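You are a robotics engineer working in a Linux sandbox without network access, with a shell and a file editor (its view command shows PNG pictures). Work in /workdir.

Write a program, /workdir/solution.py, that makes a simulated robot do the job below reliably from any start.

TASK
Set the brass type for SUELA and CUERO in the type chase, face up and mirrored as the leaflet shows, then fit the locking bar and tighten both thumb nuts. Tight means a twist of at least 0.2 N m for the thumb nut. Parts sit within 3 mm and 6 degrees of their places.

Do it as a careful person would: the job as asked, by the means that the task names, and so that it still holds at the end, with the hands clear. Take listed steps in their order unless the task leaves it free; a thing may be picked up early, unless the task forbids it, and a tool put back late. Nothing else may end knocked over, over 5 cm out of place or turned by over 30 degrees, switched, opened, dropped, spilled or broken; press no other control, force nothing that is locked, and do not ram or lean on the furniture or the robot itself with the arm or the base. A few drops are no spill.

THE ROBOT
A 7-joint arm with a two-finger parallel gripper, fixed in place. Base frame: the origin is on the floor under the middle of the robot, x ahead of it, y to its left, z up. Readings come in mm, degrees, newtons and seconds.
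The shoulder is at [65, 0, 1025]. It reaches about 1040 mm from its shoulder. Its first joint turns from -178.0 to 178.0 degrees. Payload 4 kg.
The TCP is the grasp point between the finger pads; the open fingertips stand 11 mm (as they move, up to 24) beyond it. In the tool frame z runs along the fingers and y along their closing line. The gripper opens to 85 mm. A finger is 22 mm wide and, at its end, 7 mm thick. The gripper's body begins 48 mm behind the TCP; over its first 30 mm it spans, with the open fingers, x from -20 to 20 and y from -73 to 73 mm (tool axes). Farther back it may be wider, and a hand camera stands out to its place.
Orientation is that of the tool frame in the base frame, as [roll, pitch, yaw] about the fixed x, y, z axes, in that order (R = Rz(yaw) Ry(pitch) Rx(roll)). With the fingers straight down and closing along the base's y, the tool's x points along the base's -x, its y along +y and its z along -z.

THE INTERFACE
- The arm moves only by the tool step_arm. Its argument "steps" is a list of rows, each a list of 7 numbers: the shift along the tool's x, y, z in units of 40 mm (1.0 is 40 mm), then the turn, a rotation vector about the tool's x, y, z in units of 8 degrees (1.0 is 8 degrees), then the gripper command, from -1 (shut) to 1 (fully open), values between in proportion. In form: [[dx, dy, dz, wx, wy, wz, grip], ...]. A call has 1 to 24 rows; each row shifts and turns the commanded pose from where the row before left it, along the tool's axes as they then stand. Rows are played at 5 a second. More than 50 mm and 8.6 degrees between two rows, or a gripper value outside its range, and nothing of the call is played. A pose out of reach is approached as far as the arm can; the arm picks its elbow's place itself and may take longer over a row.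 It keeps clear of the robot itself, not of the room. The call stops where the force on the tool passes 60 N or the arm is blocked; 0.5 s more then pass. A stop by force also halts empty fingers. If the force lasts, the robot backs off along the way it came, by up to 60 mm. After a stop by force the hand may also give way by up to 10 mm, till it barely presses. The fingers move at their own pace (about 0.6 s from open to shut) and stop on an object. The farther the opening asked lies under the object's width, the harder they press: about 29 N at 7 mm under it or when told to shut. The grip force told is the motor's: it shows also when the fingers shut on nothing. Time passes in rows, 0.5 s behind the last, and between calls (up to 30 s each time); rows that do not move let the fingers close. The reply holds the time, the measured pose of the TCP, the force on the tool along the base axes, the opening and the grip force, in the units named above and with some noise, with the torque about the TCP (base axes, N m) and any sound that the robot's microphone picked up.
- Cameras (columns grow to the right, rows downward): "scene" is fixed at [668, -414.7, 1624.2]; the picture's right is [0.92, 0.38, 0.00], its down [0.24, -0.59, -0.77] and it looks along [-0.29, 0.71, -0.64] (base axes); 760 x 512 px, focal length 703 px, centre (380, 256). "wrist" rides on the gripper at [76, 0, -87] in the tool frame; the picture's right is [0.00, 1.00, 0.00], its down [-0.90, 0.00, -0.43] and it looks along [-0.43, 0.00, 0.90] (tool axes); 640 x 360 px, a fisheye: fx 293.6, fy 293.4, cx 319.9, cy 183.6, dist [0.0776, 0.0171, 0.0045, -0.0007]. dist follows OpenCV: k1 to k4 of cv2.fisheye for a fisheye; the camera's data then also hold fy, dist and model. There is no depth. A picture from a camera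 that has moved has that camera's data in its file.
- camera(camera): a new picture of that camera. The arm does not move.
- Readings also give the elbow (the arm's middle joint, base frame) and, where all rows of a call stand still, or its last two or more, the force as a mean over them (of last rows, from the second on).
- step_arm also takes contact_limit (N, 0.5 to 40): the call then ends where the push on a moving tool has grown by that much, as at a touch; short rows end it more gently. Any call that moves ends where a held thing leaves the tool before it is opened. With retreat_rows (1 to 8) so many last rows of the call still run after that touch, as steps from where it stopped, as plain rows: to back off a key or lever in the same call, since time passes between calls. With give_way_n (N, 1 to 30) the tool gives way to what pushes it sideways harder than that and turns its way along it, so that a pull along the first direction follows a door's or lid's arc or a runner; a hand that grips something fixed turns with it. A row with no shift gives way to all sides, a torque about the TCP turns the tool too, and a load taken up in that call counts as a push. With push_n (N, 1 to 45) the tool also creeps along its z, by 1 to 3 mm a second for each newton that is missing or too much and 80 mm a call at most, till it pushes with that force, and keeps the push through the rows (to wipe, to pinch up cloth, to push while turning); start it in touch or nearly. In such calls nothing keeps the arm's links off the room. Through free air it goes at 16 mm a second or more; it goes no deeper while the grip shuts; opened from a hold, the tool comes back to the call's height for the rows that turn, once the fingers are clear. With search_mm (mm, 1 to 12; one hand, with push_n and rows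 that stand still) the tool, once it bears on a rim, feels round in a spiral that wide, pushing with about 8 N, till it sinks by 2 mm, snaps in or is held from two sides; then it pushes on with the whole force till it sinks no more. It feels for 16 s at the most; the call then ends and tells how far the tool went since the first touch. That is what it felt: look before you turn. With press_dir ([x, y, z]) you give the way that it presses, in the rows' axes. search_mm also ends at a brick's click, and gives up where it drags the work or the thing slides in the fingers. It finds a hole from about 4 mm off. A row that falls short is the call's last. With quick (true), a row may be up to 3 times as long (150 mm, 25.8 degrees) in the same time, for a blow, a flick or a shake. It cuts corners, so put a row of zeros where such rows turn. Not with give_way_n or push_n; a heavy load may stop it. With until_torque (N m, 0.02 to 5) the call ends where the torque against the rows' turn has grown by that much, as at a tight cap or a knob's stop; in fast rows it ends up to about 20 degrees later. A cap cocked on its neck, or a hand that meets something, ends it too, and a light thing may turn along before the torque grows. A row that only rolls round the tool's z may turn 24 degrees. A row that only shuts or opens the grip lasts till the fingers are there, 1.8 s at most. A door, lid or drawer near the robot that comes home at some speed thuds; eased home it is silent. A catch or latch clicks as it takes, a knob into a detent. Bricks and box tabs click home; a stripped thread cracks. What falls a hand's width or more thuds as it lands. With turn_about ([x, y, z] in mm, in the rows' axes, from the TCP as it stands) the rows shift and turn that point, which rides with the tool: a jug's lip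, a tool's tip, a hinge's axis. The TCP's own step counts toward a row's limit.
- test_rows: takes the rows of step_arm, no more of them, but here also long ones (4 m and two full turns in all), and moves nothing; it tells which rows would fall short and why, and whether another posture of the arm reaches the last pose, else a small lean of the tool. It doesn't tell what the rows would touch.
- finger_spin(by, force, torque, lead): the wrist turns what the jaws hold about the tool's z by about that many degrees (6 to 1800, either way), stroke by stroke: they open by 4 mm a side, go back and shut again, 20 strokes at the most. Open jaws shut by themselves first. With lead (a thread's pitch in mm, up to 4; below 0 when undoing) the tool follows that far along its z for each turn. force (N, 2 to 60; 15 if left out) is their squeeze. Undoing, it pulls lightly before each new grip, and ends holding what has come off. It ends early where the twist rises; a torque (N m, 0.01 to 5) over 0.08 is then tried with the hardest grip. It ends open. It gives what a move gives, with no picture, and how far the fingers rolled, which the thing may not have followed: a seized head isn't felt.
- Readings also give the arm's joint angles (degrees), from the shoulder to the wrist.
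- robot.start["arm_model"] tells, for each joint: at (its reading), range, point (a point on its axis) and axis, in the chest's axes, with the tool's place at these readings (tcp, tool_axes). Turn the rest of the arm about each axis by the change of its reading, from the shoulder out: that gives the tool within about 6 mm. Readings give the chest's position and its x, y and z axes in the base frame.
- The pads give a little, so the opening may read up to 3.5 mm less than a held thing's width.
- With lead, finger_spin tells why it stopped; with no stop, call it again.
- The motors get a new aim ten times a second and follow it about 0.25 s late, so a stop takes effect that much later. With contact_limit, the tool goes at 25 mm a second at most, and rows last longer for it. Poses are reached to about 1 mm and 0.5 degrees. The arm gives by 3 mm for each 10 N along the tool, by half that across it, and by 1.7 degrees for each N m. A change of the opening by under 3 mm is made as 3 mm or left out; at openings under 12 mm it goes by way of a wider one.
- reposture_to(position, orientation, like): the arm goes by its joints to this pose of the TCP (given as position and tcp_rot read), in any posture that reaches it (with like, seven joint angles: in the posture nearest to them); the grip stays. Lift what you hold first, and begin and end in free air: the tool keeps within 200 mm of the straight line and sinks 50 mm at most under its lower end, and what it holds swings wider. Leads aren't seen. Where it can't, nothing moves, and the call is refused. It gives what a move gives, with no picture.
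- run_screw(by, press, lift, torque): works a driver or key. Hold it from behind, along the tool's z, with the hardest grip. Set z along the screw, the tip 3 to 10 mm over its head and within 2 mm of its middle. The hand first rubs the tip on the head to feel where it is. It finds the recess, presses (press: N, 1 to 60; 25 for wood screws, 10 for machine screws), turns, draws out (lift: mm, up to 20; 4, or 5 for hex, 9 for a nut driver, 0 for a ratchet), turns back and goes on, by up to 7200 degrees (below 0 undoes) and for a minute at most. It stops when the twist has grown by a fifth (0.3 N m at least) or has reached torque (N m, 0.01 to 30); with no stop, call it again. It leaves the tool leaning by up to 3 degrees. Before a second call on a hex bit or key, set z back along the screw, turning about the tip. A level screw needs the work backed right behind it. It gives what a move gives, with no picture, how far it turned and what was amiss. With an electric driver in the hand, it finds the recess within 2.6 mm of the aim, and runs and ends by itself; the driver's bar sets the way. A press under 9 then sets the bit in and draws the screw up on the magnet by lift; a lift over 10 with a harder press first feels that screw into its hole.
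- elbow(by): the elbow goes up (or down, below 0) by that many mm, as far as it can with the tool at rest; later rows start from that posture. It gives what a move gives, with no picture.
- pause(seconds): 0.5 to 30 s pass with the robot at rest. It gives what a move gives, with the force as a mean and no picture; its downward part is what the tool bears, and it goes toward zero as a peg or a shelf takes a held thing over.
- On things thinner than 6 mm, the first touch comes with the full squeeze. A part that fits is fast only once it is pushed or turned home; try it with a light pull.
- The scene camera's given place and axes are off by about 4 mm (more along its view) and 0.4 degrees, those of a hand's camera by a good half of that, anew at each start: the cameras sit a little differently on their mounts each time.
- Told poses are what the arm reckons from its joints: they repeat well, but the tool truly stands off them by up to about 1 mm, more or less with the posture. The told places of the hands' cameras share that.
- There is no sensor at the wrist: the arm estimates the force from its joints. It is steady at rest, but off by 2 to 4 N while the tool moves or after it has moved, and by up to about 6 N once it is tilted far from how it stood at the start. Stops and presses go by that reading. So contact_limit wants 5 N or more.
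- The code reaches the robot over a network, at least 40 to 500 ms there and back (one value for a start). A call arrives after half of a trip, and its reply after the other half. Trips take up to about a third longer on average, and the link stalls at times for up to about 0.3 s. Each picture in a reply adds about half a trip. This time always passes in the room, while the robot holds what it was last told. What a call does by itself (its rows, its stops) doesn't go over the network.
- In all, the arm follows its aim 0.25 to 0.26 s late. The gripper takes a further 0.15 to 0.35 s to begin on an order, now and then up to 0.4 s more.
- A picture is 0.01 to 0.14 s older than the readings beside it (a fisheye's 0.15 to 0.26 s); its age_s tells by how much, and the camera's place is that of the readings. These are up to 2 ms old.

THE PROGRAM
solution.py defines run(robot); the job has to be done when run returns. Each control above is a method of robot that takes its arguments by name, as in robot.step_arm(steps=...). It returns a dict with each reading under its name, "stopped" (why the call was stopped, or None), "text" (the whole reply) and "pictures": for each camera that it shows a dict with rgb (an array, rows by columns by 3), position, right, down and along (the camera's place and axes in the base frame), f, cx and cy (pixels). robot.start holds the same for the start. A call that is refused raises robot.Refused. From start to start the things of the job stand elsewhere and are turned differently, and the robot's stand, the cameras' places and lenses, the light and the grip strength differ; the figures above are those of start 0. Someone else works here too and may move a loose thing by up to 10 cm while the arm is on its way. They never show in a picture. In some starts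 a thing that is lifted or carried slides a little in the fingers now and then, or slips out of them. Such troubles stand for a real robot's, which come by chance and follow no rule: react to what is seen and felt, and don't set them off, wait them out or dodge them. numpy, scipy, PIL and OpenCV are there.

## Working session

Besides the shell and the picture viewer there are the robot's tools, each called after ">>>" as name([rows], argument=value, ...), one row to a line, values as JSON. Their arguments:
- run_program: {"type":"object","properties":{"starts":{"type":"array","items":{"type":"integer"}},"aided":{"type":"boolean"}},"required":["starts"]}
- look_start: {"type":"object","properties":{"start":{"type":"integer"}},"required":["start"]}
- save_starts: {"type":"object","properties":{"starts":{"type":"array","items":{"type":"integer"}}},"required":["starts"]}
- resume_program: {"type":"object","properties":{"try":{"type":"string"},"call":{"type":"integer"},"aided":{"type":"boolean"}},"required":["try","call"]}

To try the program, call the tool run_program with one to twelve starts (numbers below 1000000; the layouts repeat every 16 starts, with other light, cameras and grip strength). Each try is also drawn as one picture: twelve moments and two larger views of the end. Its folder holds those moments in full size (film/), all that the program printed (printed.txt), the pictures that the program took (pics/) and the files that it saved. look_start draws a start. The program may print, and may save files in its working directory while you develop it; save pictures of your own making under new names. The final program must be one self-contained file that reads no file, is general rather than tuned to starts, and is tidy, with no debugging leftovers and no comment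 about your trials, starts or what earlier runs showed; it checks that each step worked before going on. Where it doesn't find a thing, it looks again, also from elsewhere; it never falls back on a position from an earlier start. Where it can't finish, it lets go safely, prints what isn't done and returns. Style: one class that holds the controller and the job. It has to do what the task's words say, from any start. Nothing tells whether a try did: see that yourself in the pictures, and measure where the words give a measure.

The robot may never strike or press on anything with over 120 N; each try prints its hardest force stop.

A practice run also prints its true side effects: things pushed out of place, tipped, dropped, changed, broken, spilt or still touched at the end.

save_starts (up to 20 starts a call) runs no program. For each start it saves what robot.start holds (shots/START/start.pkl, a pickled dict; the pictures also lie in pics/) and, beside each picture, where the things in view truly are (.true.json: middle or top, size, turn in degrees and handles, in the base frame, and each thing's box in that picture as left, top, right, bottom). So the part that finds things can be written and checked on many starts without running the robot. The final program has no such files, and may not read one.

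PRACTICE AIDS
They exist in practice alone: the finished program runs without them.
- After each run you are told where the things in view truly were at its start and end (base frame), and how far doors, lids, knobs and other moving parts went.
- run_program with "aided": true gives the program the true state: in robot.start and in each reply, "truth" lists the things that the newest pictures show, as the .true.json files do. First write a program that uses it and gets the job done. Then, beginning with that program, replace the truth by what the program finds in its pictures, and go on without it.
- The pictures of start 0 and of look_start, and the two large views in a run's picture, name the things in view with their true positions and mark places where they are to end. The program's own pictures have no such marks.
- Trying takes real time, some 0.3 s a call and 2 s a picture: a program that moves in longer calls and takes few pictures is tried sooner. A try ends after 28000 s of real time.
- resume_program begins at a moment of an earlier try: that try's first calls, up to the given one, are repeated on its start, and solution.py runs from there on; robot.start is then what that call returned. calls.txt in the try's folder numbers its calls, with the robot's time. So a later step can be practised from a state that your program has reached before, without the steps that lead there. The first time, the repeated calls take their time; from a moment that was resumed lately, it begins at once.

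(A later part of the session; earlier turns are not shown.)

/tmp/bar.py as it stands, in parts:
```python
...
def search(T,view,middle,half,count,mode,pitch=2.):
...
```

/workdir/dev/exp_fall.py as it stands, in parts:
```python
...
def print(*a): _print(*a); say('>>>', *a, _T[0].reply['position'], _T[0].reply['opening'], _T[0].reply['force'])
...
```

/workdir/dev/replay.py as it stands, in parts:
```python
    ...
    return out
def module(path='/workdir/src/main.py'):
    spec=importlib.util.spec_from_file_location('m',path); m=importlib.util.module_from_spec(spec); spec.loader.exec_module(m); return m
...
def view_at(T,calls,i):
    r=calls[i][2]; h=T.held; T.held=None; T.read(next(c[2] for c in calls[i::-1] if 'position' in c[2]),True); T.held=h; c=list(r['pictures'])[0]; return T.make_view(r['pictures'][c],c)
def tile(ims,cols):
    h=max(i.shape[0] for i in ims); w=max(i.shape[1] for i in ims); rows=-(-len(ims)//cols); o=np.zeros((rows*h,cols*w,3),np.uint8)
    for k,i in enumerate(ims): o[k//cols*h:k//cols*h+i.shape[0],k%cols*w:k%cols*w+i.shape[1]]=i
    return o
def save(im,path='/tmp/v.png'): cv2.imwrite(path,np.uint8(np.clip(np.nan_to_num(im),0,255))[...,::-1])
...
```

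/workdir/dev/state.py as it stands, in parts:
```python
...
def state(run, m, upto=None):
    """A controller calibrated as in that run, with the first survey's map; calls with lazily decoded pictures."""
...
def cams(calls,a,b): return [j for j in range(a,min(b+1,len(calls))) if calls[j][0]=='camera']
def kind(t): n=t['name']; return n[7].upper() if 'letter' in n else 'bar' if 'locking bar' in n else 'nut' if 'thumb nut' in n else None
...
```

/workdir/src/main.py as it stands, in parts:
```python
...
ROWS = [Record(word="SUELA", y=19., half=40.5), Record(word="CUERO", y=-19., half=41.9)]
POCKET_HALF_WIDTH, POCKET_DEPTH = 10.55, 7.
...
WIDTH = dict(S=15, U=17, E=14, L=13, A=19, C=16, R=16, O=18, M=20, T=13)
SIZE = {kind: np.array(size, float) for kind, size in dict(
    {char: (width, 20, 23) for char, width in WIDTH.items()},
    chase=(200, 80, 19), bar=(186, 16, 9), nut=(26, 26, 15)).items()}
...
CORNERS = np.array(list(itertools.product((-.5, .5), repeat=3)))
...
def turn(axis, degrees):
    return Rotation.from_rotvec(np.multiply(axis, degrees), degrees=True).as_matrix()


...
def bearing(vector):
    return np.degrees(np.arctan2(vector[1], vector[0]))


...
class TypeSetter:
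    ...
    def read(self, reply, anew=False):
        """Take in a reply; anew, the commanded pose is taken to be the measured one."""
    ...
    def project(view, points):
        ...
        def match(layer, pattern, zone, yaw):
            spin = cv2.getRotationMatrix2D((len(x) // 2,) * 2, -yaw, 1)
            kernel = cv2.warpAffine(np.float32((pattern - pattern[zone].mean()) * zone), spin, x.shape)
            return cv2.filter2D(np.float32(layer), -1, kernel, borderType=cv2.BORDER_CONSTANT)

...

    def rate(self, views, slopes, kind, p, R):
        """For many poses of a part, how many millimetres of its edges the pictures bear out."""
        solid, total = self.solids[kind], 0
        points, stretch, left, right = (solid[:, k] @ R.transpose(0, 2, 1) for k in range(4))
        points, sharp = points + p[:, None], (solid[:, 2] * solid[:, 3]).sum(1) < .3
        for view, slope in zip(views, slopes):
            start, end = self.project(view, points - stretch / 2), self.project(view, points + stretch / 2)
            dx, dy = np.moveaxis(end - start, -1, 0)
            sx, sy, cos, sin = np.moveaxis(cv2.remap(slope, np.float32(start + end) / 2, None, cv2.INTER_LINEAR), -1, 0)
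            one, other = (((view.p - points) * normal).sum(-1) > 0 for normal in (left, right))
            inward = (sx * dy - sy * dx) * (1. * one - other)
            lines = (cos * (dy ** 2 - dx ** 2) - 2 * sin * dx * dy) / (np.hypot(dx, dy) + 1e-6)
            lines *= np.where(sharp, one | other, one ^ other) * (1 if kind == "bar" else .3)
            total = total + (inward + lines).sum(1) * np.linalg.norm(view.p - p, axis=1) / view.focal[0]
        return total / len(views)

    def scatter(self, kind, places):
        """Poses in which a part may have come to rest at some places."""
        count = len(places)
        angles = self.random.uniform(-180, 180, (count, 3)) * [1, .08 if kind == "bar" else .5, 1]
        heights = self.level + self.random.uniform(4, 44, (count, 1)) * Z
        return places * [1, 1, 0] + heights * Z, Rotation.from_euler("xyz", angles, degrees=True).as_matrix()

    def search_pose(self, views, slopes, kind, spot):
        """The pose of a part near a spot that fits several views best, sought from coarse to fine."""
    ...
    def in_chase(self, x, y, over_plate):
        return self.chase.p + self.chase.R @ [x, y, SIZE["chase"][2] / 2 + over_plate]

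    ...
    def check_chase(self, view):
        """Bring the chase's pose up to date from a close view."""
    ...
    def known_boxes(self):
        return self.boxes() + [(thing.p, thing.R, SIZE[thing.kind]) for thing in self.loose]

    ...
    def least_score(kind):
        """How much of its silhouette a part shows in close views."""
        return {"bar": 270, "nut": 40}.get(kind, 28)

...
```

View /tmp/v.png

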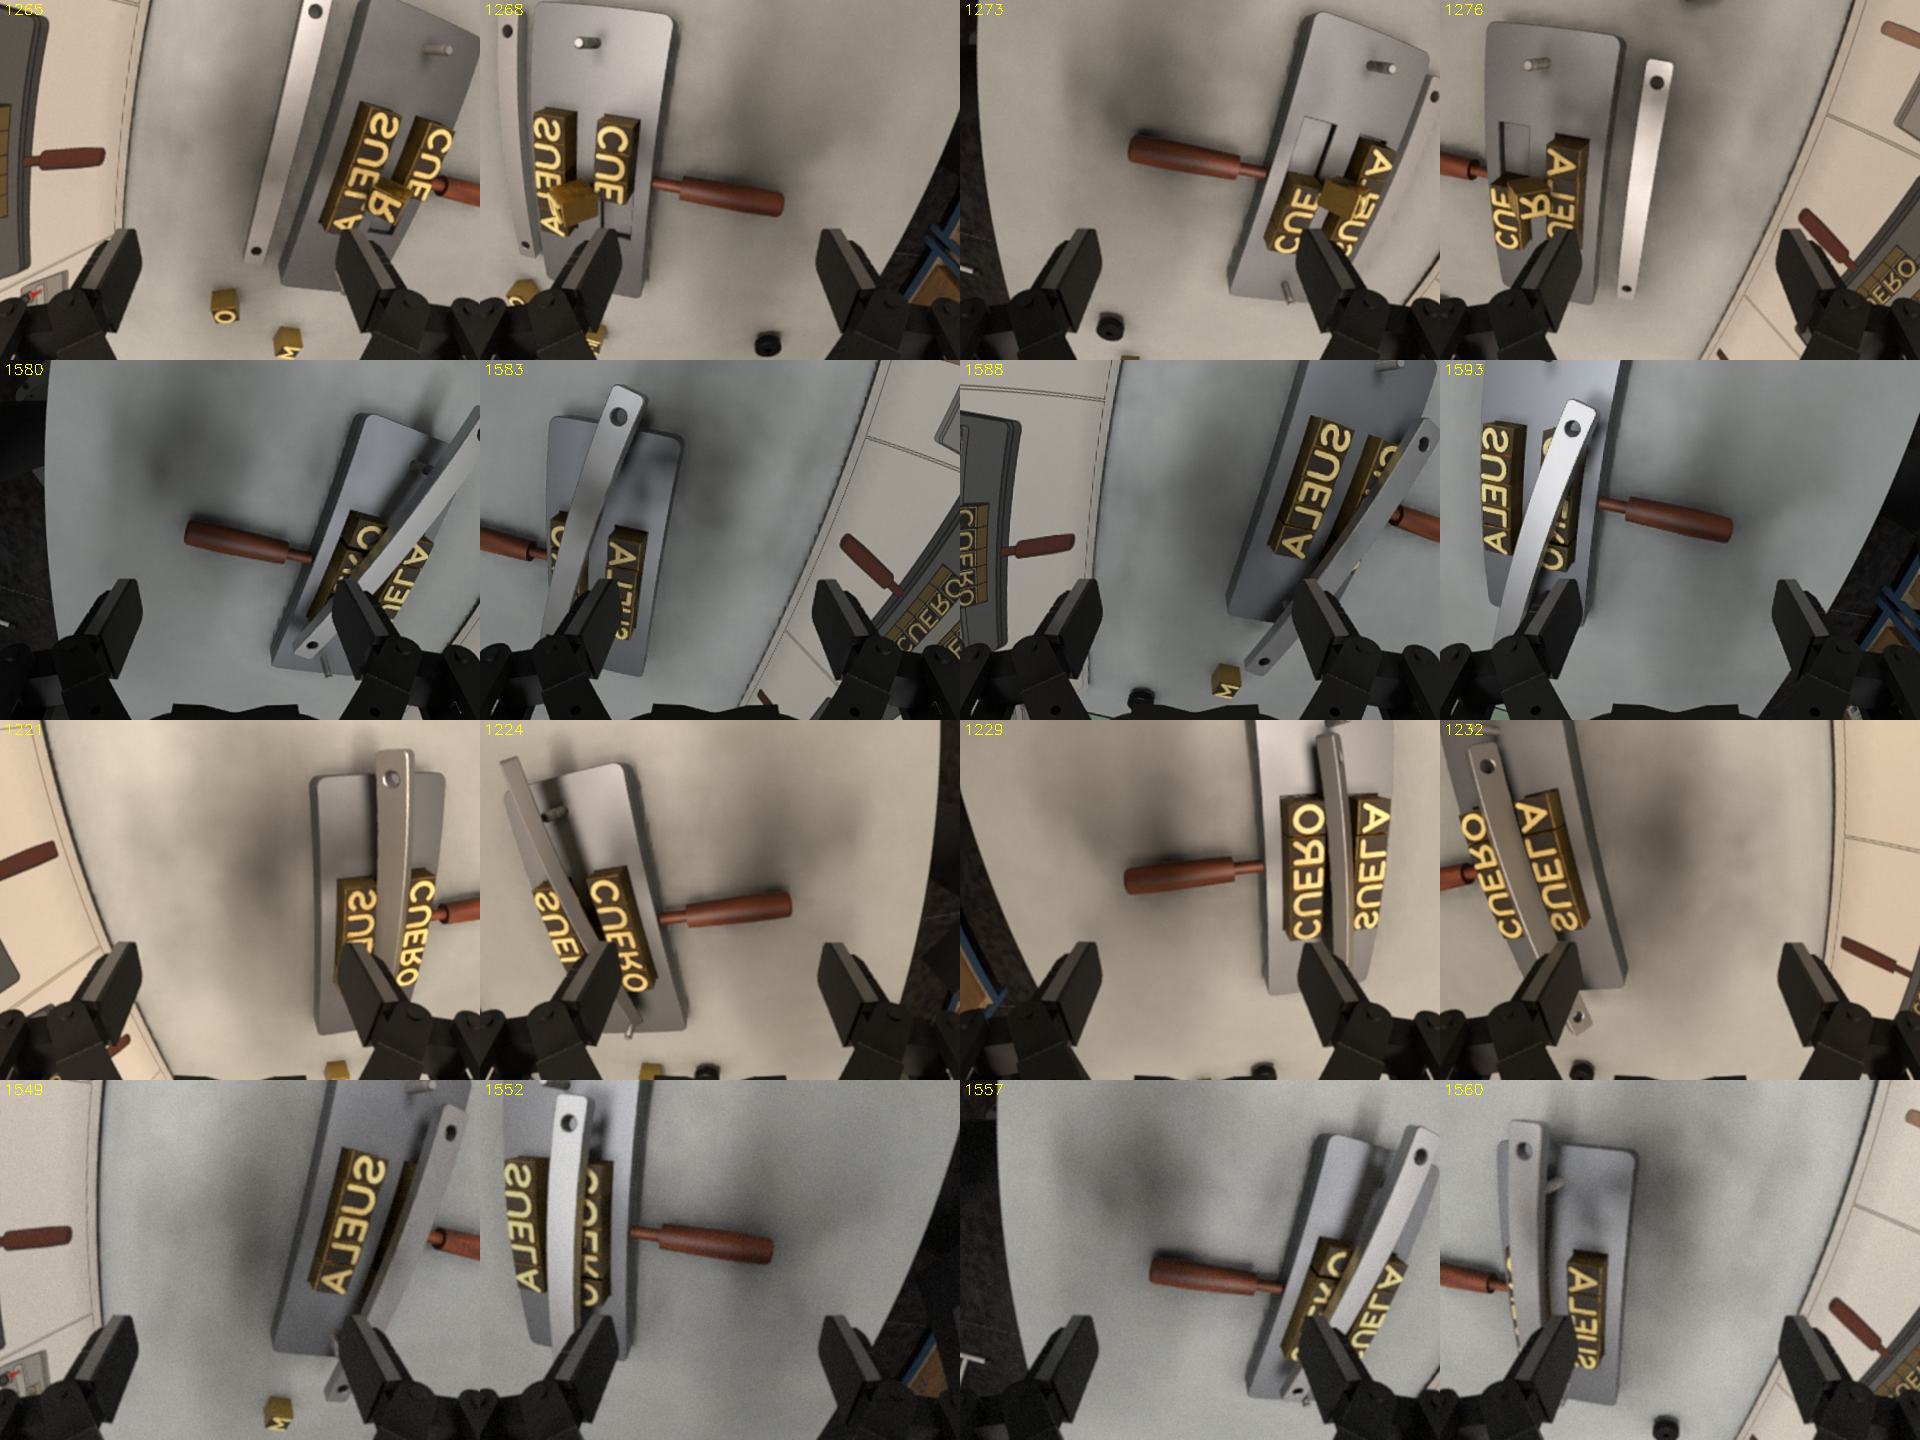

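```bash
cd /workdir; cat > /tmp/d.py <<'E'
import sys; sys.path.insert(0,'/workdir/dev')
from state import *
m=module()
def setup(run,words,a,b):
    T,calls=state(run,m)
    for row,word in zip(m.ROWS,words):
        x=row.half
        for ch in word:
            x-=m.WIDTH[ch]/2; T.fitted.append(m.Record(kind=ch,row=row,packed=x,p=np.array([x,row.y,14.]))); x-=m.WIDTH[ch]/2
    views=[view_at(T,calls,j) for j in cams(calls,a,b)]
    tr=calls[cams(calls,a,b)[0]][2]['truth']
    T.check_chase(views[0])
    return T,calls,views,tr
def draw(T,v,fit,s=2,half=(160,170)):
    c=np.int32(T.project(v,fit.p)); im=cv2.resize(np.uint8(v.rgb),None,fx=s,fy=s,interpolation=cv2.INTER_CUBIC)
    size=m.SIZE[fit.kind]
    for i in range(8):
        for j in range(i):
            if (m.CORNERS[i]!=m.CORNERS[j]).sum()==1:
                pts=T.project(v,fit.p+(np.linspace(m.CORNERS[i],m.CORNERS[j],12)*size)@fit.R.T)
                cv2.polylines(im,[np.int32((pts+.5)*s)],False,(255,0,0) if m.CORNERS[i][2]+m.CORNERS[j][2]>.5 else (0,255,255),1)
    im=cv2.copyMakeBorder(im,400,400,400,400,cv2.BORDER_CONSTANT); c=c*s+400
    return im[c[1]-half[1]:c[1]+half[1],c[0]-half[0]:c[0]+half[0]]
CASES=[('040_start6',('SUELA','CUE'),1262,1276,'R'),('040_start12',('SUELA','CUERO'),1577,1593,'bar'),('040_start3',('SUELA','CUERO'),1218,1232,'bar'),('040_start9',('SUELA','CUERO'),1546,1560,'bar')]
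if __name__=='__main__':
  ims=[]
  for run,words,a,b,k in CASES:
    T,calls,views,tr=setup(run,words,a,b)
    t=[t for t in tr if kind(t)==k][0]; print(run,t)
    for boxes in (T.known_boxes(),[]):
        slopes=[T.slopes(v,k,boxes) for v in views]
        for rep in range(2):
            fit=max((T.search_pose(views,slopes,kk,np.array(t['centre'])+[3,-3,0]) for kk in ('LCA' if k=='R' else [k])),key=lambda f:f.score)
            print(len(boxes),fit.kind,'%.0f'%fit.score,fit.p-t['centre'],m.bearing(fit.R[:,0]),fit.R[2])
        ims+=[draw(T,v,fit,2 if k=='R' else 1,(120,120) if k=='R' else (120,170)) for v in views]
  save(tile(ims,8))
E
python3 /tmp/d.py
```

```text
040_start6 {'name': 'letter r type', 'centre': [393.0, 488.0, 780.0], 'size': [16.0, 20.0, 23.0], 'yaw': -43.0, 'tilt': 43, 'foot_top_z': [764.0, 796.0]}
8 C 27 [ 16.91   9.37 -14.01] -119.32091774753839 [-0.97  0.25 -0.07]
8 C 27 [ 16.89   9.36 -14.09] -119.99741550021382 [-0.97  0.24 -0.06]
0 L 74 [-0.06 -0.83 -1.37] -42.544679759215015 [ 0.06  0.64 -0.77]
0 L 74 [-0.09 -0.82 -1.45] 137.56451725470336 [-0.06 -0.64 -0.77]
040_start12 {'name': 'locking bar', 'centre': [365.0, 494.0, 783.0], 'size': [186.0, 16.0, 9.0], 'yaw': -60.0, 'tilt': 3, 'foot_top_z': [774.0, 792.0]}
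10 bar 122 [ -2.12  -5.38 -23.77] 120.58660129810687 [ 0.06 -0.21 -0.98]
10 bar 121 [ -0.36  -3.63 -27.4 ] -58.55228435426234 [-0.07 -0.19 -0.98]
0 bar 187 [ -3.15  -8.54 -37.82] -58.86217798542287 [-0.01 -0.97 -0.23]
0 bar 196 [ -0.12  -4.85 -16.63] 120.1249875891834 [ 0.04 -0.97  0.22]
040_start3 {'name': 'locking bar', 'centre': [478.0, 323.0, 777.0], 'size': [186.0, 16.0, 9.0], 'yaw': -40.0, 'tilt': 52, 'foot_top_z': [760.0, 795.0]}
10 bar 167 [-2.33 -1.73 -8.61] -41.45346536838578 [ 0.04 -0.62  0.78]
10 bar 167 [-2.36 -1.73 -8.59] 138.5981800936807 [-0.04 -0.63 -0.77]
0 bar 265 [-0.31  0.88 -3.49] 139.48623439117762 [-0.09 -0.34 -0.93]
0 bar 272 [0.69 1.95 0.04] 139.0389157957649 [-0.09  0.79  0.6 ]
040_start9 {'name': 'locking bar', 'centre': [371.0, 413.0, 783.0], 'size': [186.0, 16.0, 9.0], 'yaw': -49.0, 'tilt': 3, 'foot_top_z': [774.0, 792.0]}
10 bar 142 [  3.67  -1.04 -23.73] -48.39970373549064 [-0.05  0.94  0.33]
10 bar 162 [0.37 0.   0.13] 131.32402887520615 [ 0.05 -0.01 -1.  ]
0 bar 237 [  6.42  -5.94 -31.06] 131.00810004039323 [ 0.04 -0.42  0.91]
0 bar 238 [  6.71  -6.26 -30.92] -48.92424416668831 [-0.04 -0.42 -0.91]
```

View /tmp/v.png

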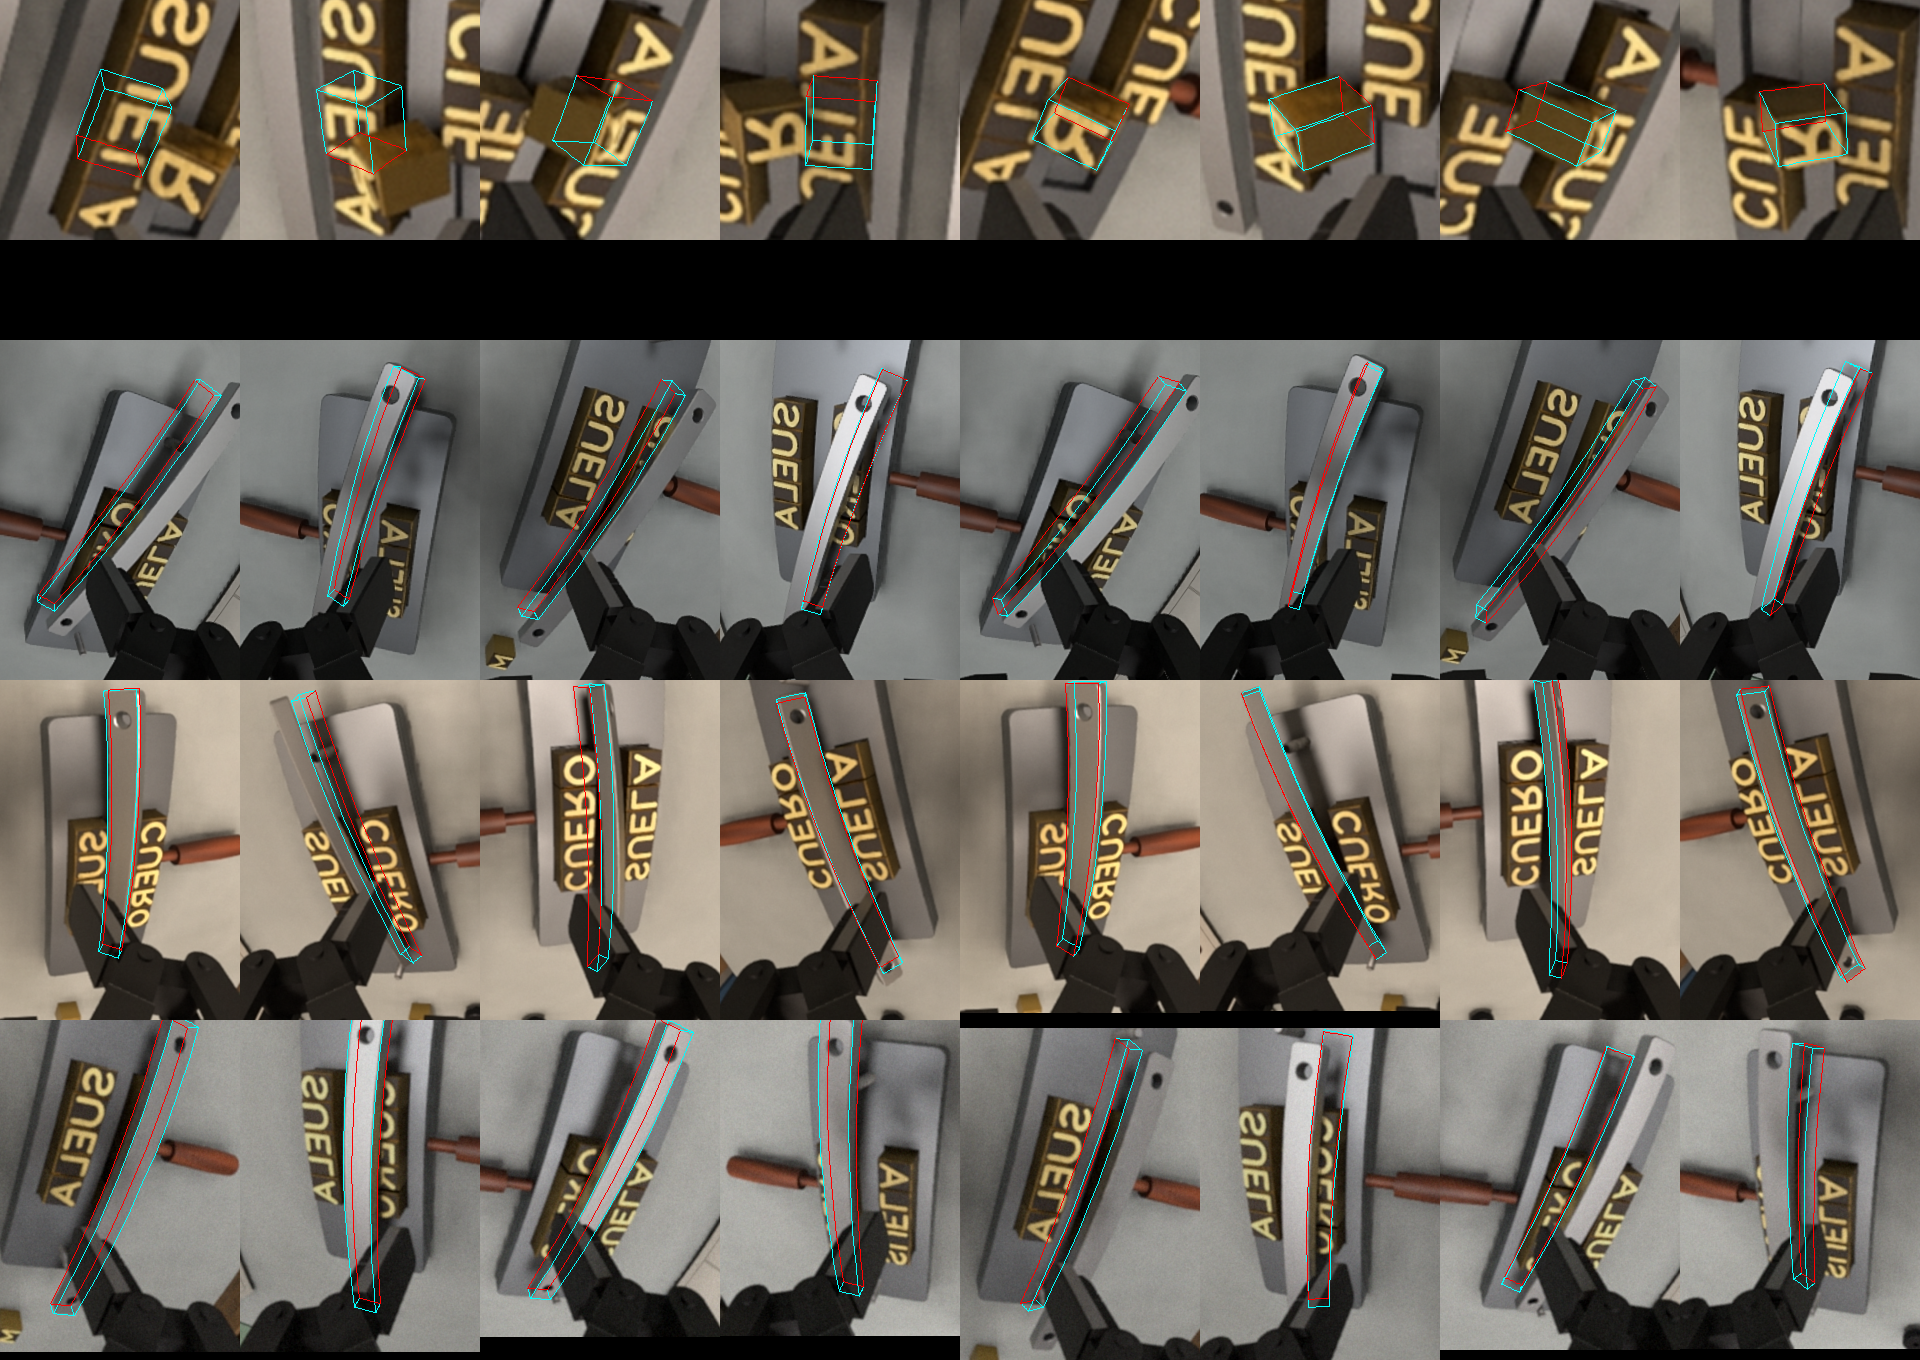

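```bash
cd /workdir; cp src/main.py /tmp/main_pre.py; python3 - <<'E'
import re
s=open('src/main.py').read()
def rep(a,b):
    global s
    assert s.count(a)==1,(s.count(a),a); s=s.replace(a,b)
rep('''    def rate(self, views, slopes, kind, p, R):
        """For many poses of a part, how many millimetres of its edges the pictures bear out."""
        solid, total = self.solids[kind], 0
        points, stretch, left, right = (solid[:, k] @ R.transpose(0, 2, 1) for k in range(4))
''','''    def floor(self, points):
        """The height of what is known to be at some points: the bench, the chase or a part in it."""
        x, y, _ = np.moveaxis(np.float32((points - self.chase.p) @ self.chase.R), -1, 0)
        length, width, thickness = SIZE["chase"]
        tops = [(0, 0, length / 2, width / 2, thickness)]
        tops += [(0, row.y, row.half, POCKET_HALF_WIDTH, thickness - POCKET_DEPTH) for row in ROWS]
        tops += [(*part.p[:2], *SIZE[part.kind][:2] / 2, part.p[2] + (thickness + SIZE[part.kind][2]) / 2)
                 for part in self.fitted]
        height = np.zeros(x.shape)
        for middle_x, middle_y, half_x, half_y, top in tops:
            height[(abs(x - middle_x) < half_x) & (abs(y - middle_y) < half_y)] = top
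        return self.level + height

    def rate(self, views, slopes, kind, p, R):
        """For many poses of a part, how many millimetres of its edges the pictures bear out.

        A pose in which the part sinks into what is under it loses."""
        solid, total = self.solids[kind], 0
        points, stretch, left, right = (solid[:, k] @ R.transpose(0, 2, 1) for k in range(4))
        core = p[:, None] + .7 * points[:, ::2]
        sunk = np.clip(self.floor(core) - core[..., 2], 0, 4).mean(1)
''')
rep("        return total / len(views)\n","        return total / len(views) - sunk * self.least_score(kind)\n")
rep("heights = self.level + self.random.uniform(4, 44, (count, 1)) * Z\n        return places * [1, 1, 0] + heights * Z,",
    "heights = self.floor(places) + self.random.uniform(4, 40, count)\n        return np.c_[places[:, :2], heights],")
open('src/main.py','w').write(s)
E
grep -n "self.rate(" src/main.py; python3 /tmp/d.py
```

```text
599:        outline = self.rate([view], [self.slopes(view, block.kind)], block.kind, block.p[None], block.R[None])[0]
704:            score = self.rate(views, blurred, kind, p, R)
713:                trial = self.rate(views, blurred, kind, trial_p, trial_R)
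915:            score = self.rate(views, [cv2.GaussianBlur(slope, (0, 0), 4) for slope in slopes], kind, p, R)
040_start6 {'name': 'letter r type', 'centre': [393.0, 488.0, 780.0], 'size': [16.0, 20.0, 23.0], 'yaw': -43.0, 'tilt': 43, 'foot_top_z': [764.0, 796.0]}
8 A 22 [ 9.11 -0.5   5.44] -135.39148414602562 [-0.67 -0.02 -0.75]
8 A 22 [ 9.09 -0.39  5.44] 43.39775064706781 [ 0.66  0.01 -0.75]
0 C 73 [-0.56 -1.69 -1.57] -42.412439746069616 [ 0.06 -0.68  0.73]
0 L 66 [ 0.66 -0.41 -0.08] 138.1223907083769 [-0.01  0.69  0.72]
040_start12 {'name': 'locking bar', 'centre': [365.0, 494.0, 783.0], 'size': [186.0, 16.0, 9.0], 'yaw': -60.0, 'tilt': 3, 'foot_top_z': [774.0, 792.0]}
10 bar 157 [-0.17 -0.54  0.41] -59.874818606429834 [-0.05 -0.05  1.  ]
10 bar 158 [-0.14 -0.54  0.44] 120.12730268295284 [ 0.05 -0.06 -1.  ]
0 bar 237 [-0.13 -0.59  0.55] 120.10596221890516 [0.05 0.05 1.  ]
0 bar 237 [-0.13 -0.53  0.52] 120.12108983971179 [ 0.05 -0.06 -1.  ]
040_start3 {'name': 'locking bar', 'centre': [478.0, 323.0, 777.0], 'size': [186.0, 16.0, 9.0], 'yaw': -40.0, 'tilt': 52, 'foot_top_z': [760.0, 795.0]}
10 bar 133 [ 1.45  2.9  -1.09] 137.1862323090438 [-0.05 -0.41 -0.91]
10 bar 163 [ 0.91  1.81 -0.14] 138.88303446225112 [-0.1  -0.83 -0.56]
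0 bar 272 [0.66 1.94 0.03] -41.026378396719586 [ 0.09 -0.79  0.6 ]
0 bar 272 [0.79 1.92 0.09] -40.92405033048354 [ 0.09 -0.79  0.6 ]
040_start9 {'name': 'locking bar', 'centre': [371.0, 413.0, 783.0], 'size': [186.0, 16.0, 9.0], 'yaw': -49.0, 'tilt': 3, 'foot_top_z': [774.0, 792.0]}
10 bar 163 [0.4  0.   0.14] -48.6922610915915 [-0.05  0.01 -1.  ]
10 bar 162 [ 0.47 -0.08  0.06] -48.67851606367447 [-0.05  0.   -1.  ]
0 bar 262 [ 1.42 -1.19  0.28] -48.700749756743946 [-0.05  0.07 -1.  ]
0 bar 264 [ 0.44 -0.05  0.32] 131.36596037436306 [ 0.05 -0.05 -1.  ]
```

View /tmp/v.png

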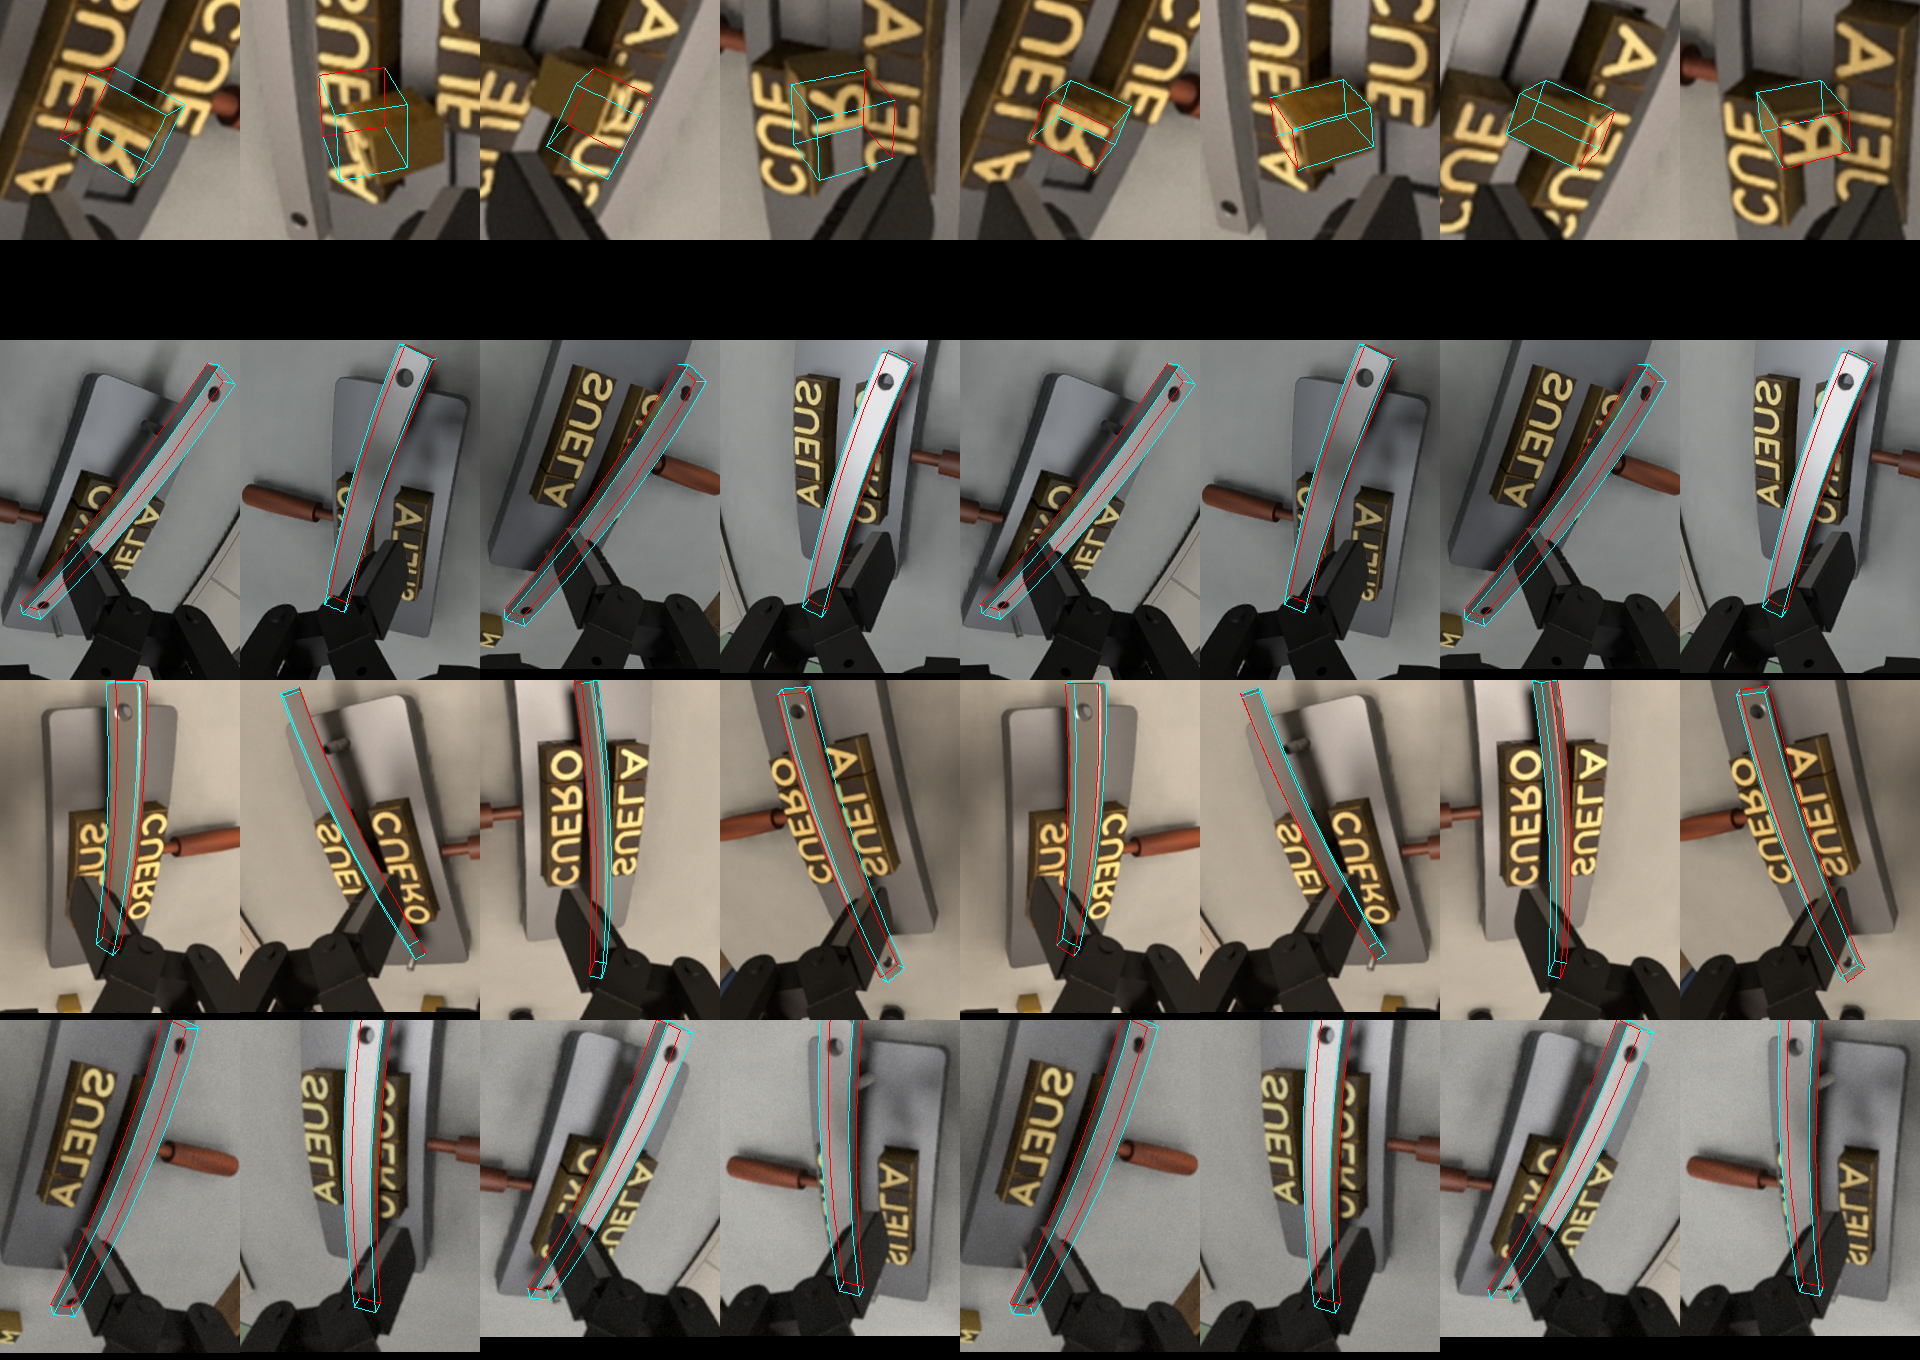

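```bash
cd /workdir; cat > dev/ontop.py <<'E'
import sys,re; sys.path.insert(0,'/workdir/dev')
from state import *
m=module()
def cases(run):
    T,calls=state(run,m); miss=None
    for line in open(f'/workdir/runs/{run}/log.txt'):
        if 'not found' in line: return
        if (g:=re.search(r'set_letter ===== (\w) \[(.*)\]',line)):
            p=np.array(g[2].split(),float); T.fitted.append(m.Record(kind=g[1],row=None,p=p))
        if (g:=re.search(r'TESTDROP (\w+)|Trouble: (\w+) slipped',line)): miss=g[1] or g[2]
        if 'review_rows False' in line: return
        if (g:=re.match(r'(\d+) t\d+ examine',line)) and miss:
            js=cams(calls,int(g[1])-30,int(g[1]))[-4:]
            views=[view_at(T,calls,j) for j in js]
            tr={t['name']:t for j in js for t in calls[j][2]['truth']}
            ch=[t for t in tr.values() if 'chase' in t['name']]
            T.check_chase(views[0])
            yield T,int(g[1]),views,list(tr.values()),miss,line
def isset(T,t): return any(np.linalg.norm(T.chase.p+T.chase.R@f.p-t['centre'])<4 and f.kind==kind(t) for f in T.fitted)
if __name__=='__main__':
  for run in sys.argv[1:]:
    for T,n,views,tr,miss,line in cases(run):
        mid=np.mean([v.p for v in views],0); mid[2]=T.chase.p[2]
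        loose=[t for t in tr if kind(t) and not isset(T,t)]
        ts=[t for t in loose if kind(t)==miss and np.linalg.norm((t['centre']-mid)[:2])<(80 if miss=='bar' else 30)]
        t=ts[0] if ts else None
        others=[(np.array(o['centre']),m.turn(m.Z,o['yaw']),m.SIZE[kind(o)]) for o in loose if o is not t]
        spot=np.array(t['centre'])+[2,-2,0] if t else mid
        out=f"{run} {n} {miss} loc {((spot-T.in_chase(0,0,0))@T.chase.R).round()} tilt {t and t.get('tilt')}"
        for boxes in (T.boxes()+others,others):
            slopes=[T.slopes(v,miss,boxes) for v in views]
            fit=max((T.search_pose(views,slopes,kk,spot) for kk in ('LCA' if miss in m.WIDTH else [miss])),key=lambda f:f.score)
            out+=f" | {fit.score:4.0f} err {np.linalg.norm(fit.p-t['centre']) if t else -1:4.1f}"
        # false alarms over the set type
        if np.linalg.norm(mid-T.chase.p)<90:
            allb=[(np.array(o['centre']),m.turn(m.Z,o['yaw']),m.SIZE[kind(o)]+(8 if o is t else 0)) for o in loose]
            out+=' | false'
            for k in ('C','bar','nut'):
                if miss=='bar' and t: continue
                slopes=[T.slopes(v,k,allb) for v in views]
                fits=[T.search_pose(views,slopes,k,T.in_chase(x,y,0)) for x,y in (((25,10),(0,0),(20,-15),(-20,15)) if k!='bar' else ((0,10),(0,-10)))]
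                out+=f" {k} {max(f.score for f in fits):.0f}"
        print(out,flush=True)
E
(timeout 570 python3 dev/ontop.py 040_start12 040_start3 > /tmp/o1.txt 2>&1 &  timeout 570 python3 dev/ontop.py 040_start6 040_start9 > /tmp/o2.txt 2>&1; wait); cat /tmp/o1.txt /tmp/o2.txt
```

```text
040_start12 126 U loc [-14.  22.  -9.] tilt None |  118 err -1.0 |  118 err -1.0 | false C 120 bar 62 nut 47
040_start12 157 U loc [208. -14.  -9.] tilt None |   62 err -1.0 |   62 err -1.0
040_start12 222 U loc [224. -20.  -9.] tilt None |   66 err -1.0 |   65 err -1.0
040_start12 315 E loc [ 2. 67. -9.] tilt None |   11 err -1.0 |   -0 err -1.0 | false C 20 bar 54 nut 26
040_start12 347 E loc [ -89. -113.   -9.] tilt None |  136 err -1.0 |  136 err -1.0
040_start12 393 L loc [  75. -156.   -9.] tilt None |  124 err -1.0 |  124 err -1.0
040_start12 424 L loc [265. -43.  -9.] tilt None |    7 err -1.0 |    7 err -1.0
040_start12 521 L loc [-43. -26.   7.] tilt 90 |  129 err  1.0 |  129 err  1.0 | false C 18 bar 69 nut 21
040_start12 552 L loc [268. -43.  -7.] tilt 0 |   58 err  0.7 |   58 err  0.8
040_start12 646 A loc [-137.  -71.   -7.] tilt 0 |   55 err  0.9 |   55 err  0.8
040_start12 725 C loc [ 24. -17.   8.] tilt 44 |   83 err  0.9 |   90 err  0.4 | false C 18 bar 98 nut 24
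040_start12 756 C loc [141. -85.  -7.] tilt 0 |   58 err  1.4 |   59 err  1.5
040_start12 825 C loc [209. -16. -10.] tilt None |    2 err -1.0 |   -0 err -1.0
040_start12 859 C loc [-172.   -4.  -10.] tilt None |    7 err -1.0 |    7 err -1.0
040_start12 921 C loc [199.  18. -10.] tilt None |   47 err -1.0 |   47 err -1.0
040_start12 954 C loc [264. -45. -10.] tilt None |    5 err -1.0 |    5 err -1.0
040_start12 1078 E loc [ -5. -36.  12.] tilt 0 |   78 err  0.6 |   79 err  0.4 | false C 18 bar 84 nut 29
040_start12 1109 E loc [  99. -128.   -7.] tilt 0 |   74 err  0.9 |   75 err  1.0
040_start12 1209 R loc [-52.   2.   8.] tilt 90 |  128 err  1.2 |  134 err  1.1 | false C 29 bar 94 nut 24
040_start12 1240 R loc [182. -13.  -7.] tilt 0 |   64 err  1.2 |   64 err  1.3
040_start12 1339 O loc [ -49. -115.   -9.] tilt 90 |  126 err  1.5 |  126 err  1.5
040_start12 1370 O loc [-215. -126.   -7.] tilt 0 |   62 err  1.1 |   62 err  1.1
040_start12 1447 O loc [-256. -109.  -10.] tilt 90 |  137 err  0.7 |  137 err  0.7
040_start12 1479 O loc [-198.  -56.   -7.] tilt 0 |   60 err  1.3 |   60 err  1.4
040_start12 1576 bar loc [-29.  -7.  24.] tilt 3 |  162 err  0.7 |  226 err  1.0
040_start12 1593 bar loc [-28.  -8.  24.] tilt 3 |  154 err  0.9 |  237 err  0.8 | false
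040_start12 1608 bar loc [198. 106.  -9.] tilt None |   48 err -1.0 |   49 err -1.0
040_start12 1623 bar loc [-195.   -9.   -9.] tilt None |   40 err -1.0 |   39 err -1.0
040_start3 142 E loc [385.  10.  -9.] tilt None |    0 err -1.0 |    0 err -1.0
040_start3 161 E loc [-29.  29.  -9.] tilt None |  130 err -1.0 |  131 err -1.0 | false C 121 bar 94 nut 28
040_start3 192 E loc [167.  49.  -9.] tilt None |   77 err -1.0 |   76 err -1.0
040_start3 335 A loc [-36.  17.  12.] tilt 0 |   58 err  2.4 |   60 err  1.4 | false C 10 bar 95 nut 19
040_start3 368 A loc [-100. -135.   -7.] tilt 0 |   61 err  1.5 |   60 err  1.4
040_start3 462 C loc [ -3. -19.   5.] tilt 180 |  116 err  1.0 |  115 err  1.0 | false C 20 bar 124 nut 29
040_start3 495 C loc [ -85. -122.   -7.] tilt 180 |  134 err  0.7 |  134 err  0.7
040_start3 524 C loc [-169.   77.  -11.] tilt 90 |  130 err  1.5 |  131 err  1.4
040_start3 557 C loc [143.  75.  -7.] tilt 0 |   58 err  1.7 |   58 err  1.7
040_start3 695 E loc [-27. -22.   4.] tilt 113 |  133 err  1.6 |  133 err  1.7 | false C 26 bar 121 nut 31
040_start3 728 E loc [ -82. -119.  -12.] tilt 90 |  139 err  1.6 |  139 err  1.7
040_start3 759 E loc [157.  64.  -7.] tilt 0 |   78 err  0.6 |   79 err  0.6
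040_start3 859 R loc [ -68. -108.   -7.] tilt 180 |  130 err  1.2 |  130 err  1.2
040_start3 890 R loc [-185.   91.   -9.] tilt 90 |  115 err  1.3 |  115 err  1.3
040_start3 921 R loc [141.  78.  -7.] tilt 180 |  116 err  0.7 |  117 err  0.8
040_start3 950 R loc [-153.   93.   -9.] tilt 90 |  115 err  1.6 |  114 err  1.6
040_start3 981 R loc [142.  77.  -7.] tilt 0 |   64 err  1.2 |   64 err  1.3
040_start3 1084 O loc [-37. -11.  12.] tilt 0 |   56 err  1.1 |   61 err  0.8 | false C 28 bar 104 nut 31
040_start3 1117 O loc [  86. -121.   -7.] tilt 0 |   81 err  1.0 |   80 err  0.9
040_start3 1217 bar loc [ 290. -345.   -9.] tilt None |   29 err -1.0 |   29 err -1.0
040_start3 1232 bar loc [23.  0. 18.] tilt 52 |  127 err 10.6 |  272 err  2.1 | false
040_start3 1247 bar loc [101.   1.  -9.] tilt None |   59 err -1.0 |   82 err -1.0
040_start3 1262 bar loc [121. 153.  -9.] tilt None |   26 err -1.0 |   27 err -1.0
040_start3 1277 bar loc [344.  -4.  -9.] tilt None |   44 err -1.0 |   44 err -1.0
040_start3 1339 bar loc [-253.  140.   -9.] tilt None |   23 err -1.0 |   23 err -1.0
040_start3 1354 bar loc [23.  1. 18.] tilt 52 |  136 err  3.7 |  257 err  1.8 | false
040_start3 1369 bar loc [23.  1. 18.] tilt 52 |  135 err  1.3 |  252 err  1.9 | false
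040_start3 1386 bar loc [23.  1. 18.] tilt 52 |  167 err 10.2 |  234 err  1.8 | false
040_start6 118 U loc [16. 16.  7.] tilt 53 |   93 err  0.4 |  106 err  0.3 | false C 7 bar 72 nut 10
040_start6 149 U loc [  80. -114.   -6.] tilt 0 |   62 err  1.6 |   62 err  1.5
040_start6 241 E loc [-7.  4. 12.] tilt 0 |   82 err  0.6 |   85 err  0.6 | false C 9 bar 77 nut 20
040_start6 268 E loc [  82. -114.   -6.] tilt 0 |   77 err  1.0 |   77 err  0.9
040_start6 361 L loc [-46.   2.  12.] tilt 180 |  119 err  1.2 |  119 err  1.2 | false C 11 bar 69 nut 20
040_start6 390 L loc [236. -15.  -8.] tilt 90 |  107 err  1.7 |  107 err  1.7
040_start6 421 L loc [266.  40.  -6.] tilt 0 |   60 err  1.3 |   60 err  1.3
040_start6 518 A loc [-20.  64.   2.] tilt 180 |   62 err  1.1 |   62 err  1.1 | false C 18 bar 74 nut 27
040_start6 547 A loc [199. -27.  -9.] tilt 90 |  128 err  1.5 |  128 err  1.5
040_start6 578 A loc [240. -15.  -6.] tilt 0 |   52 err  1.5 |   52 err  1.6
040_start6 608 A loc [175. 121.  -9.] tilt None |    0 err -1.0 |    0 err -1.0
040_start6 683 C loc [21. -7. 10.] tilt 90 |   84 err  0.5 |   96 err  0.7 | false C 12 bar 88 nut 23
040_start6 714 C loc [  82. -114.   -8.] tilt 90 |  131 err  0.5 |  131 err  0.4
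040_start6 757 C loc [126. -68.  -8.] tilt 90 |  121 err  1.5 |  121 err  1.5
040_start6 788 C loc [-159.  -72.   -6.] tilt 0 |   64 err  1.6 |   65 err  1.8
040_start6 888 U loc [ -3. -31.  -9.] tilt None |   76 err -1.0 |   76 err -1.0 | false C 76 bar 93 nut 28
040_start6 919 U loc [  80. -114.   -9.] tilt None |   82 err -1.0 |   82 err -1.0
040_start6 1023 E loc [ -7. -17.  -9.] tilt None |  100 err -1.0 |  104 err -1.0 | false C 88 bar 100 nut 27
040_start6 1064 E loc [ -8. -16.  -9.] tilt None |   97 err -1.0 |   99 err -1.0 | false C 89 bar 105 nut 27
040_start6 1107 E loc [ -8. -17.  -9.] tilt None |  104 err -1.0 |  110 err -1.0 | false C 102 bar 99 nut 25
040_start6 1138 E loc [  94. -106.   -9.] tilt None |  124 err -1.0 |  124 err -1.0
040_start6 1169 E loc [249.  20.  -9.] tilt None |   74 err -1.0 |   75 err -1.0
040_start6 1276 R loc [-4.  2. 21.] tilt 43 |   25 err  0.6 |   75 err  2.5 | false C 20 bar 81 nut 25
040_start6 1338 R loc [ 410. -110.   -9.] tilt None |   13 err -1.0 |   13 err -1.0
040_start9 120 U loc [ 6. 21. -9.] tilt None |   96 err -1.0 |  101 err -1.0 | false C 101 bar 86 nut 40
040_start9 151 U loc [281.  29.  -9.] tilt None |   64 err -1.0 |   64 err -1.0
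040_start9 252 E loc [-8. 22. -9.] tilt None |  106 err -1.0 |  119 err -1.0 | false C 91 bar 81 nut 48
040_start9 279 E loc [  86. -112.   -9.] tilt 90 |  110 err  1.4 |  110 err  1.3
040_start9 308 E loc [156. -70.  -9.] tilt 90 |  124 err  0.5 |  122 err  0.7
040_start9 341 E loc [211.  43. -10.] tilt None |   66 err -1.0 |   66 err -1.0
040_start9 440 L loc [-16.  98. -12.] tilt 90 |   89 err  1.2 |   89 err  1.1 | false C 20 bar 59 nut 28
040_start9 471 L loc [172.   2. -12.] tilt 90 |  123 err  1.0 |  124 err  1.0
040_start9 500 L loc [341.  57.  -7.] tilt 0 |   59 err  1.3 |   59 err  1.4
040_start9 602 A loc [-25. -20.  10.] tilt 45 |   98 err  0.9 |  102 err  1.0 | false C 14 bar 77 nut 24
040_start9 633 A loc [186. -13.  -7.] tilt 0 |   52 err  1.0 |   53 err  1.1
040_start9 725 C loc [ 49. -98. -11.] tilt 90 |  118 err  0.9 |  118 err  0.9
040_start9 756 C loc [186.  14.  -7.] tilt 0 |   59 err  1.2 |   60 err  1.2
040_start9 853 U loc [  4. -33. -10.] tilt None |   71 err -1.0 |   72 err -1.0 | false C 52 bar 92 nut 32
040_start9 886 U loc [  98. -127.   -9.] tilt None |   65 err -1.0 |   65 err -1.0
040_start9 990 E loc [ -2. -17.   4.] tilt 65 |   78 err  1.3 |   92 err  1.3 | false C 20 bar 101 nut 30
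040_start9 1029 E loc [ -3. -18.   4.] tilt 67 |   85 err  1.7 |   98 err  2.2 | false C 23 bar 101 nut 30
040_start9 1072 E loc [ -4. -18.   4.] tilt 67 |   84 err  1.3 |   99 err  1.9 | false C 23 bar 105 nut 28
040_start9 1114 E loc [ -4. -18.   4.] tilt 67 |   87 err  1.2 |  102 err  1.5 | false C 25 bar 98 nut 31
040_start9 1147 E loc [  83. -112.  -12.] tilt 90 |  120 err  1.0 |  120 err  1.0
040_start9 1178 E loc [201.  -0.  -7.] tilt 0 |   68 err  0.8 |   68 err  0.7
040_start9 1296 R loc [-37.  -3.   8.] tilt 90 |   90 err  1.9 |  106 err  1.7 | false C 21 bar 74 nut 28
040_start9 1327 R loc [187.  12.  -7.] tilt 0 |   62 err  0.8 |   62 err  0.7
040_start9 1430 O loc [-35. -30.  10.] tilt 90 |  101 err  1.2 |  114 err  1.4 | false C 14 bar 97 nut 32
040_start9 1463 O loc [184.  16.  -7.] tilt 0 |   64 err  1.4 |   63 err  1.3
040_start9 1560 bar loc [-17. -11.  24.] tilt 3 |  151 err  2.3 |  263 err  0.5 | false
040_start9 1575 bar loc [-17. -11.  24.] tilt 3 |  155 err  1.3 |  227 err  8.5 | false
040_start9 1590 bar loc [-232.  110.   -9.] tilt None |   38 err -1.0 |   36 err -1.0
040_start9 1605 bar loc [-203.  115.   -9.] tilt None |   59 err -1.0 |   53 err -1.0
```

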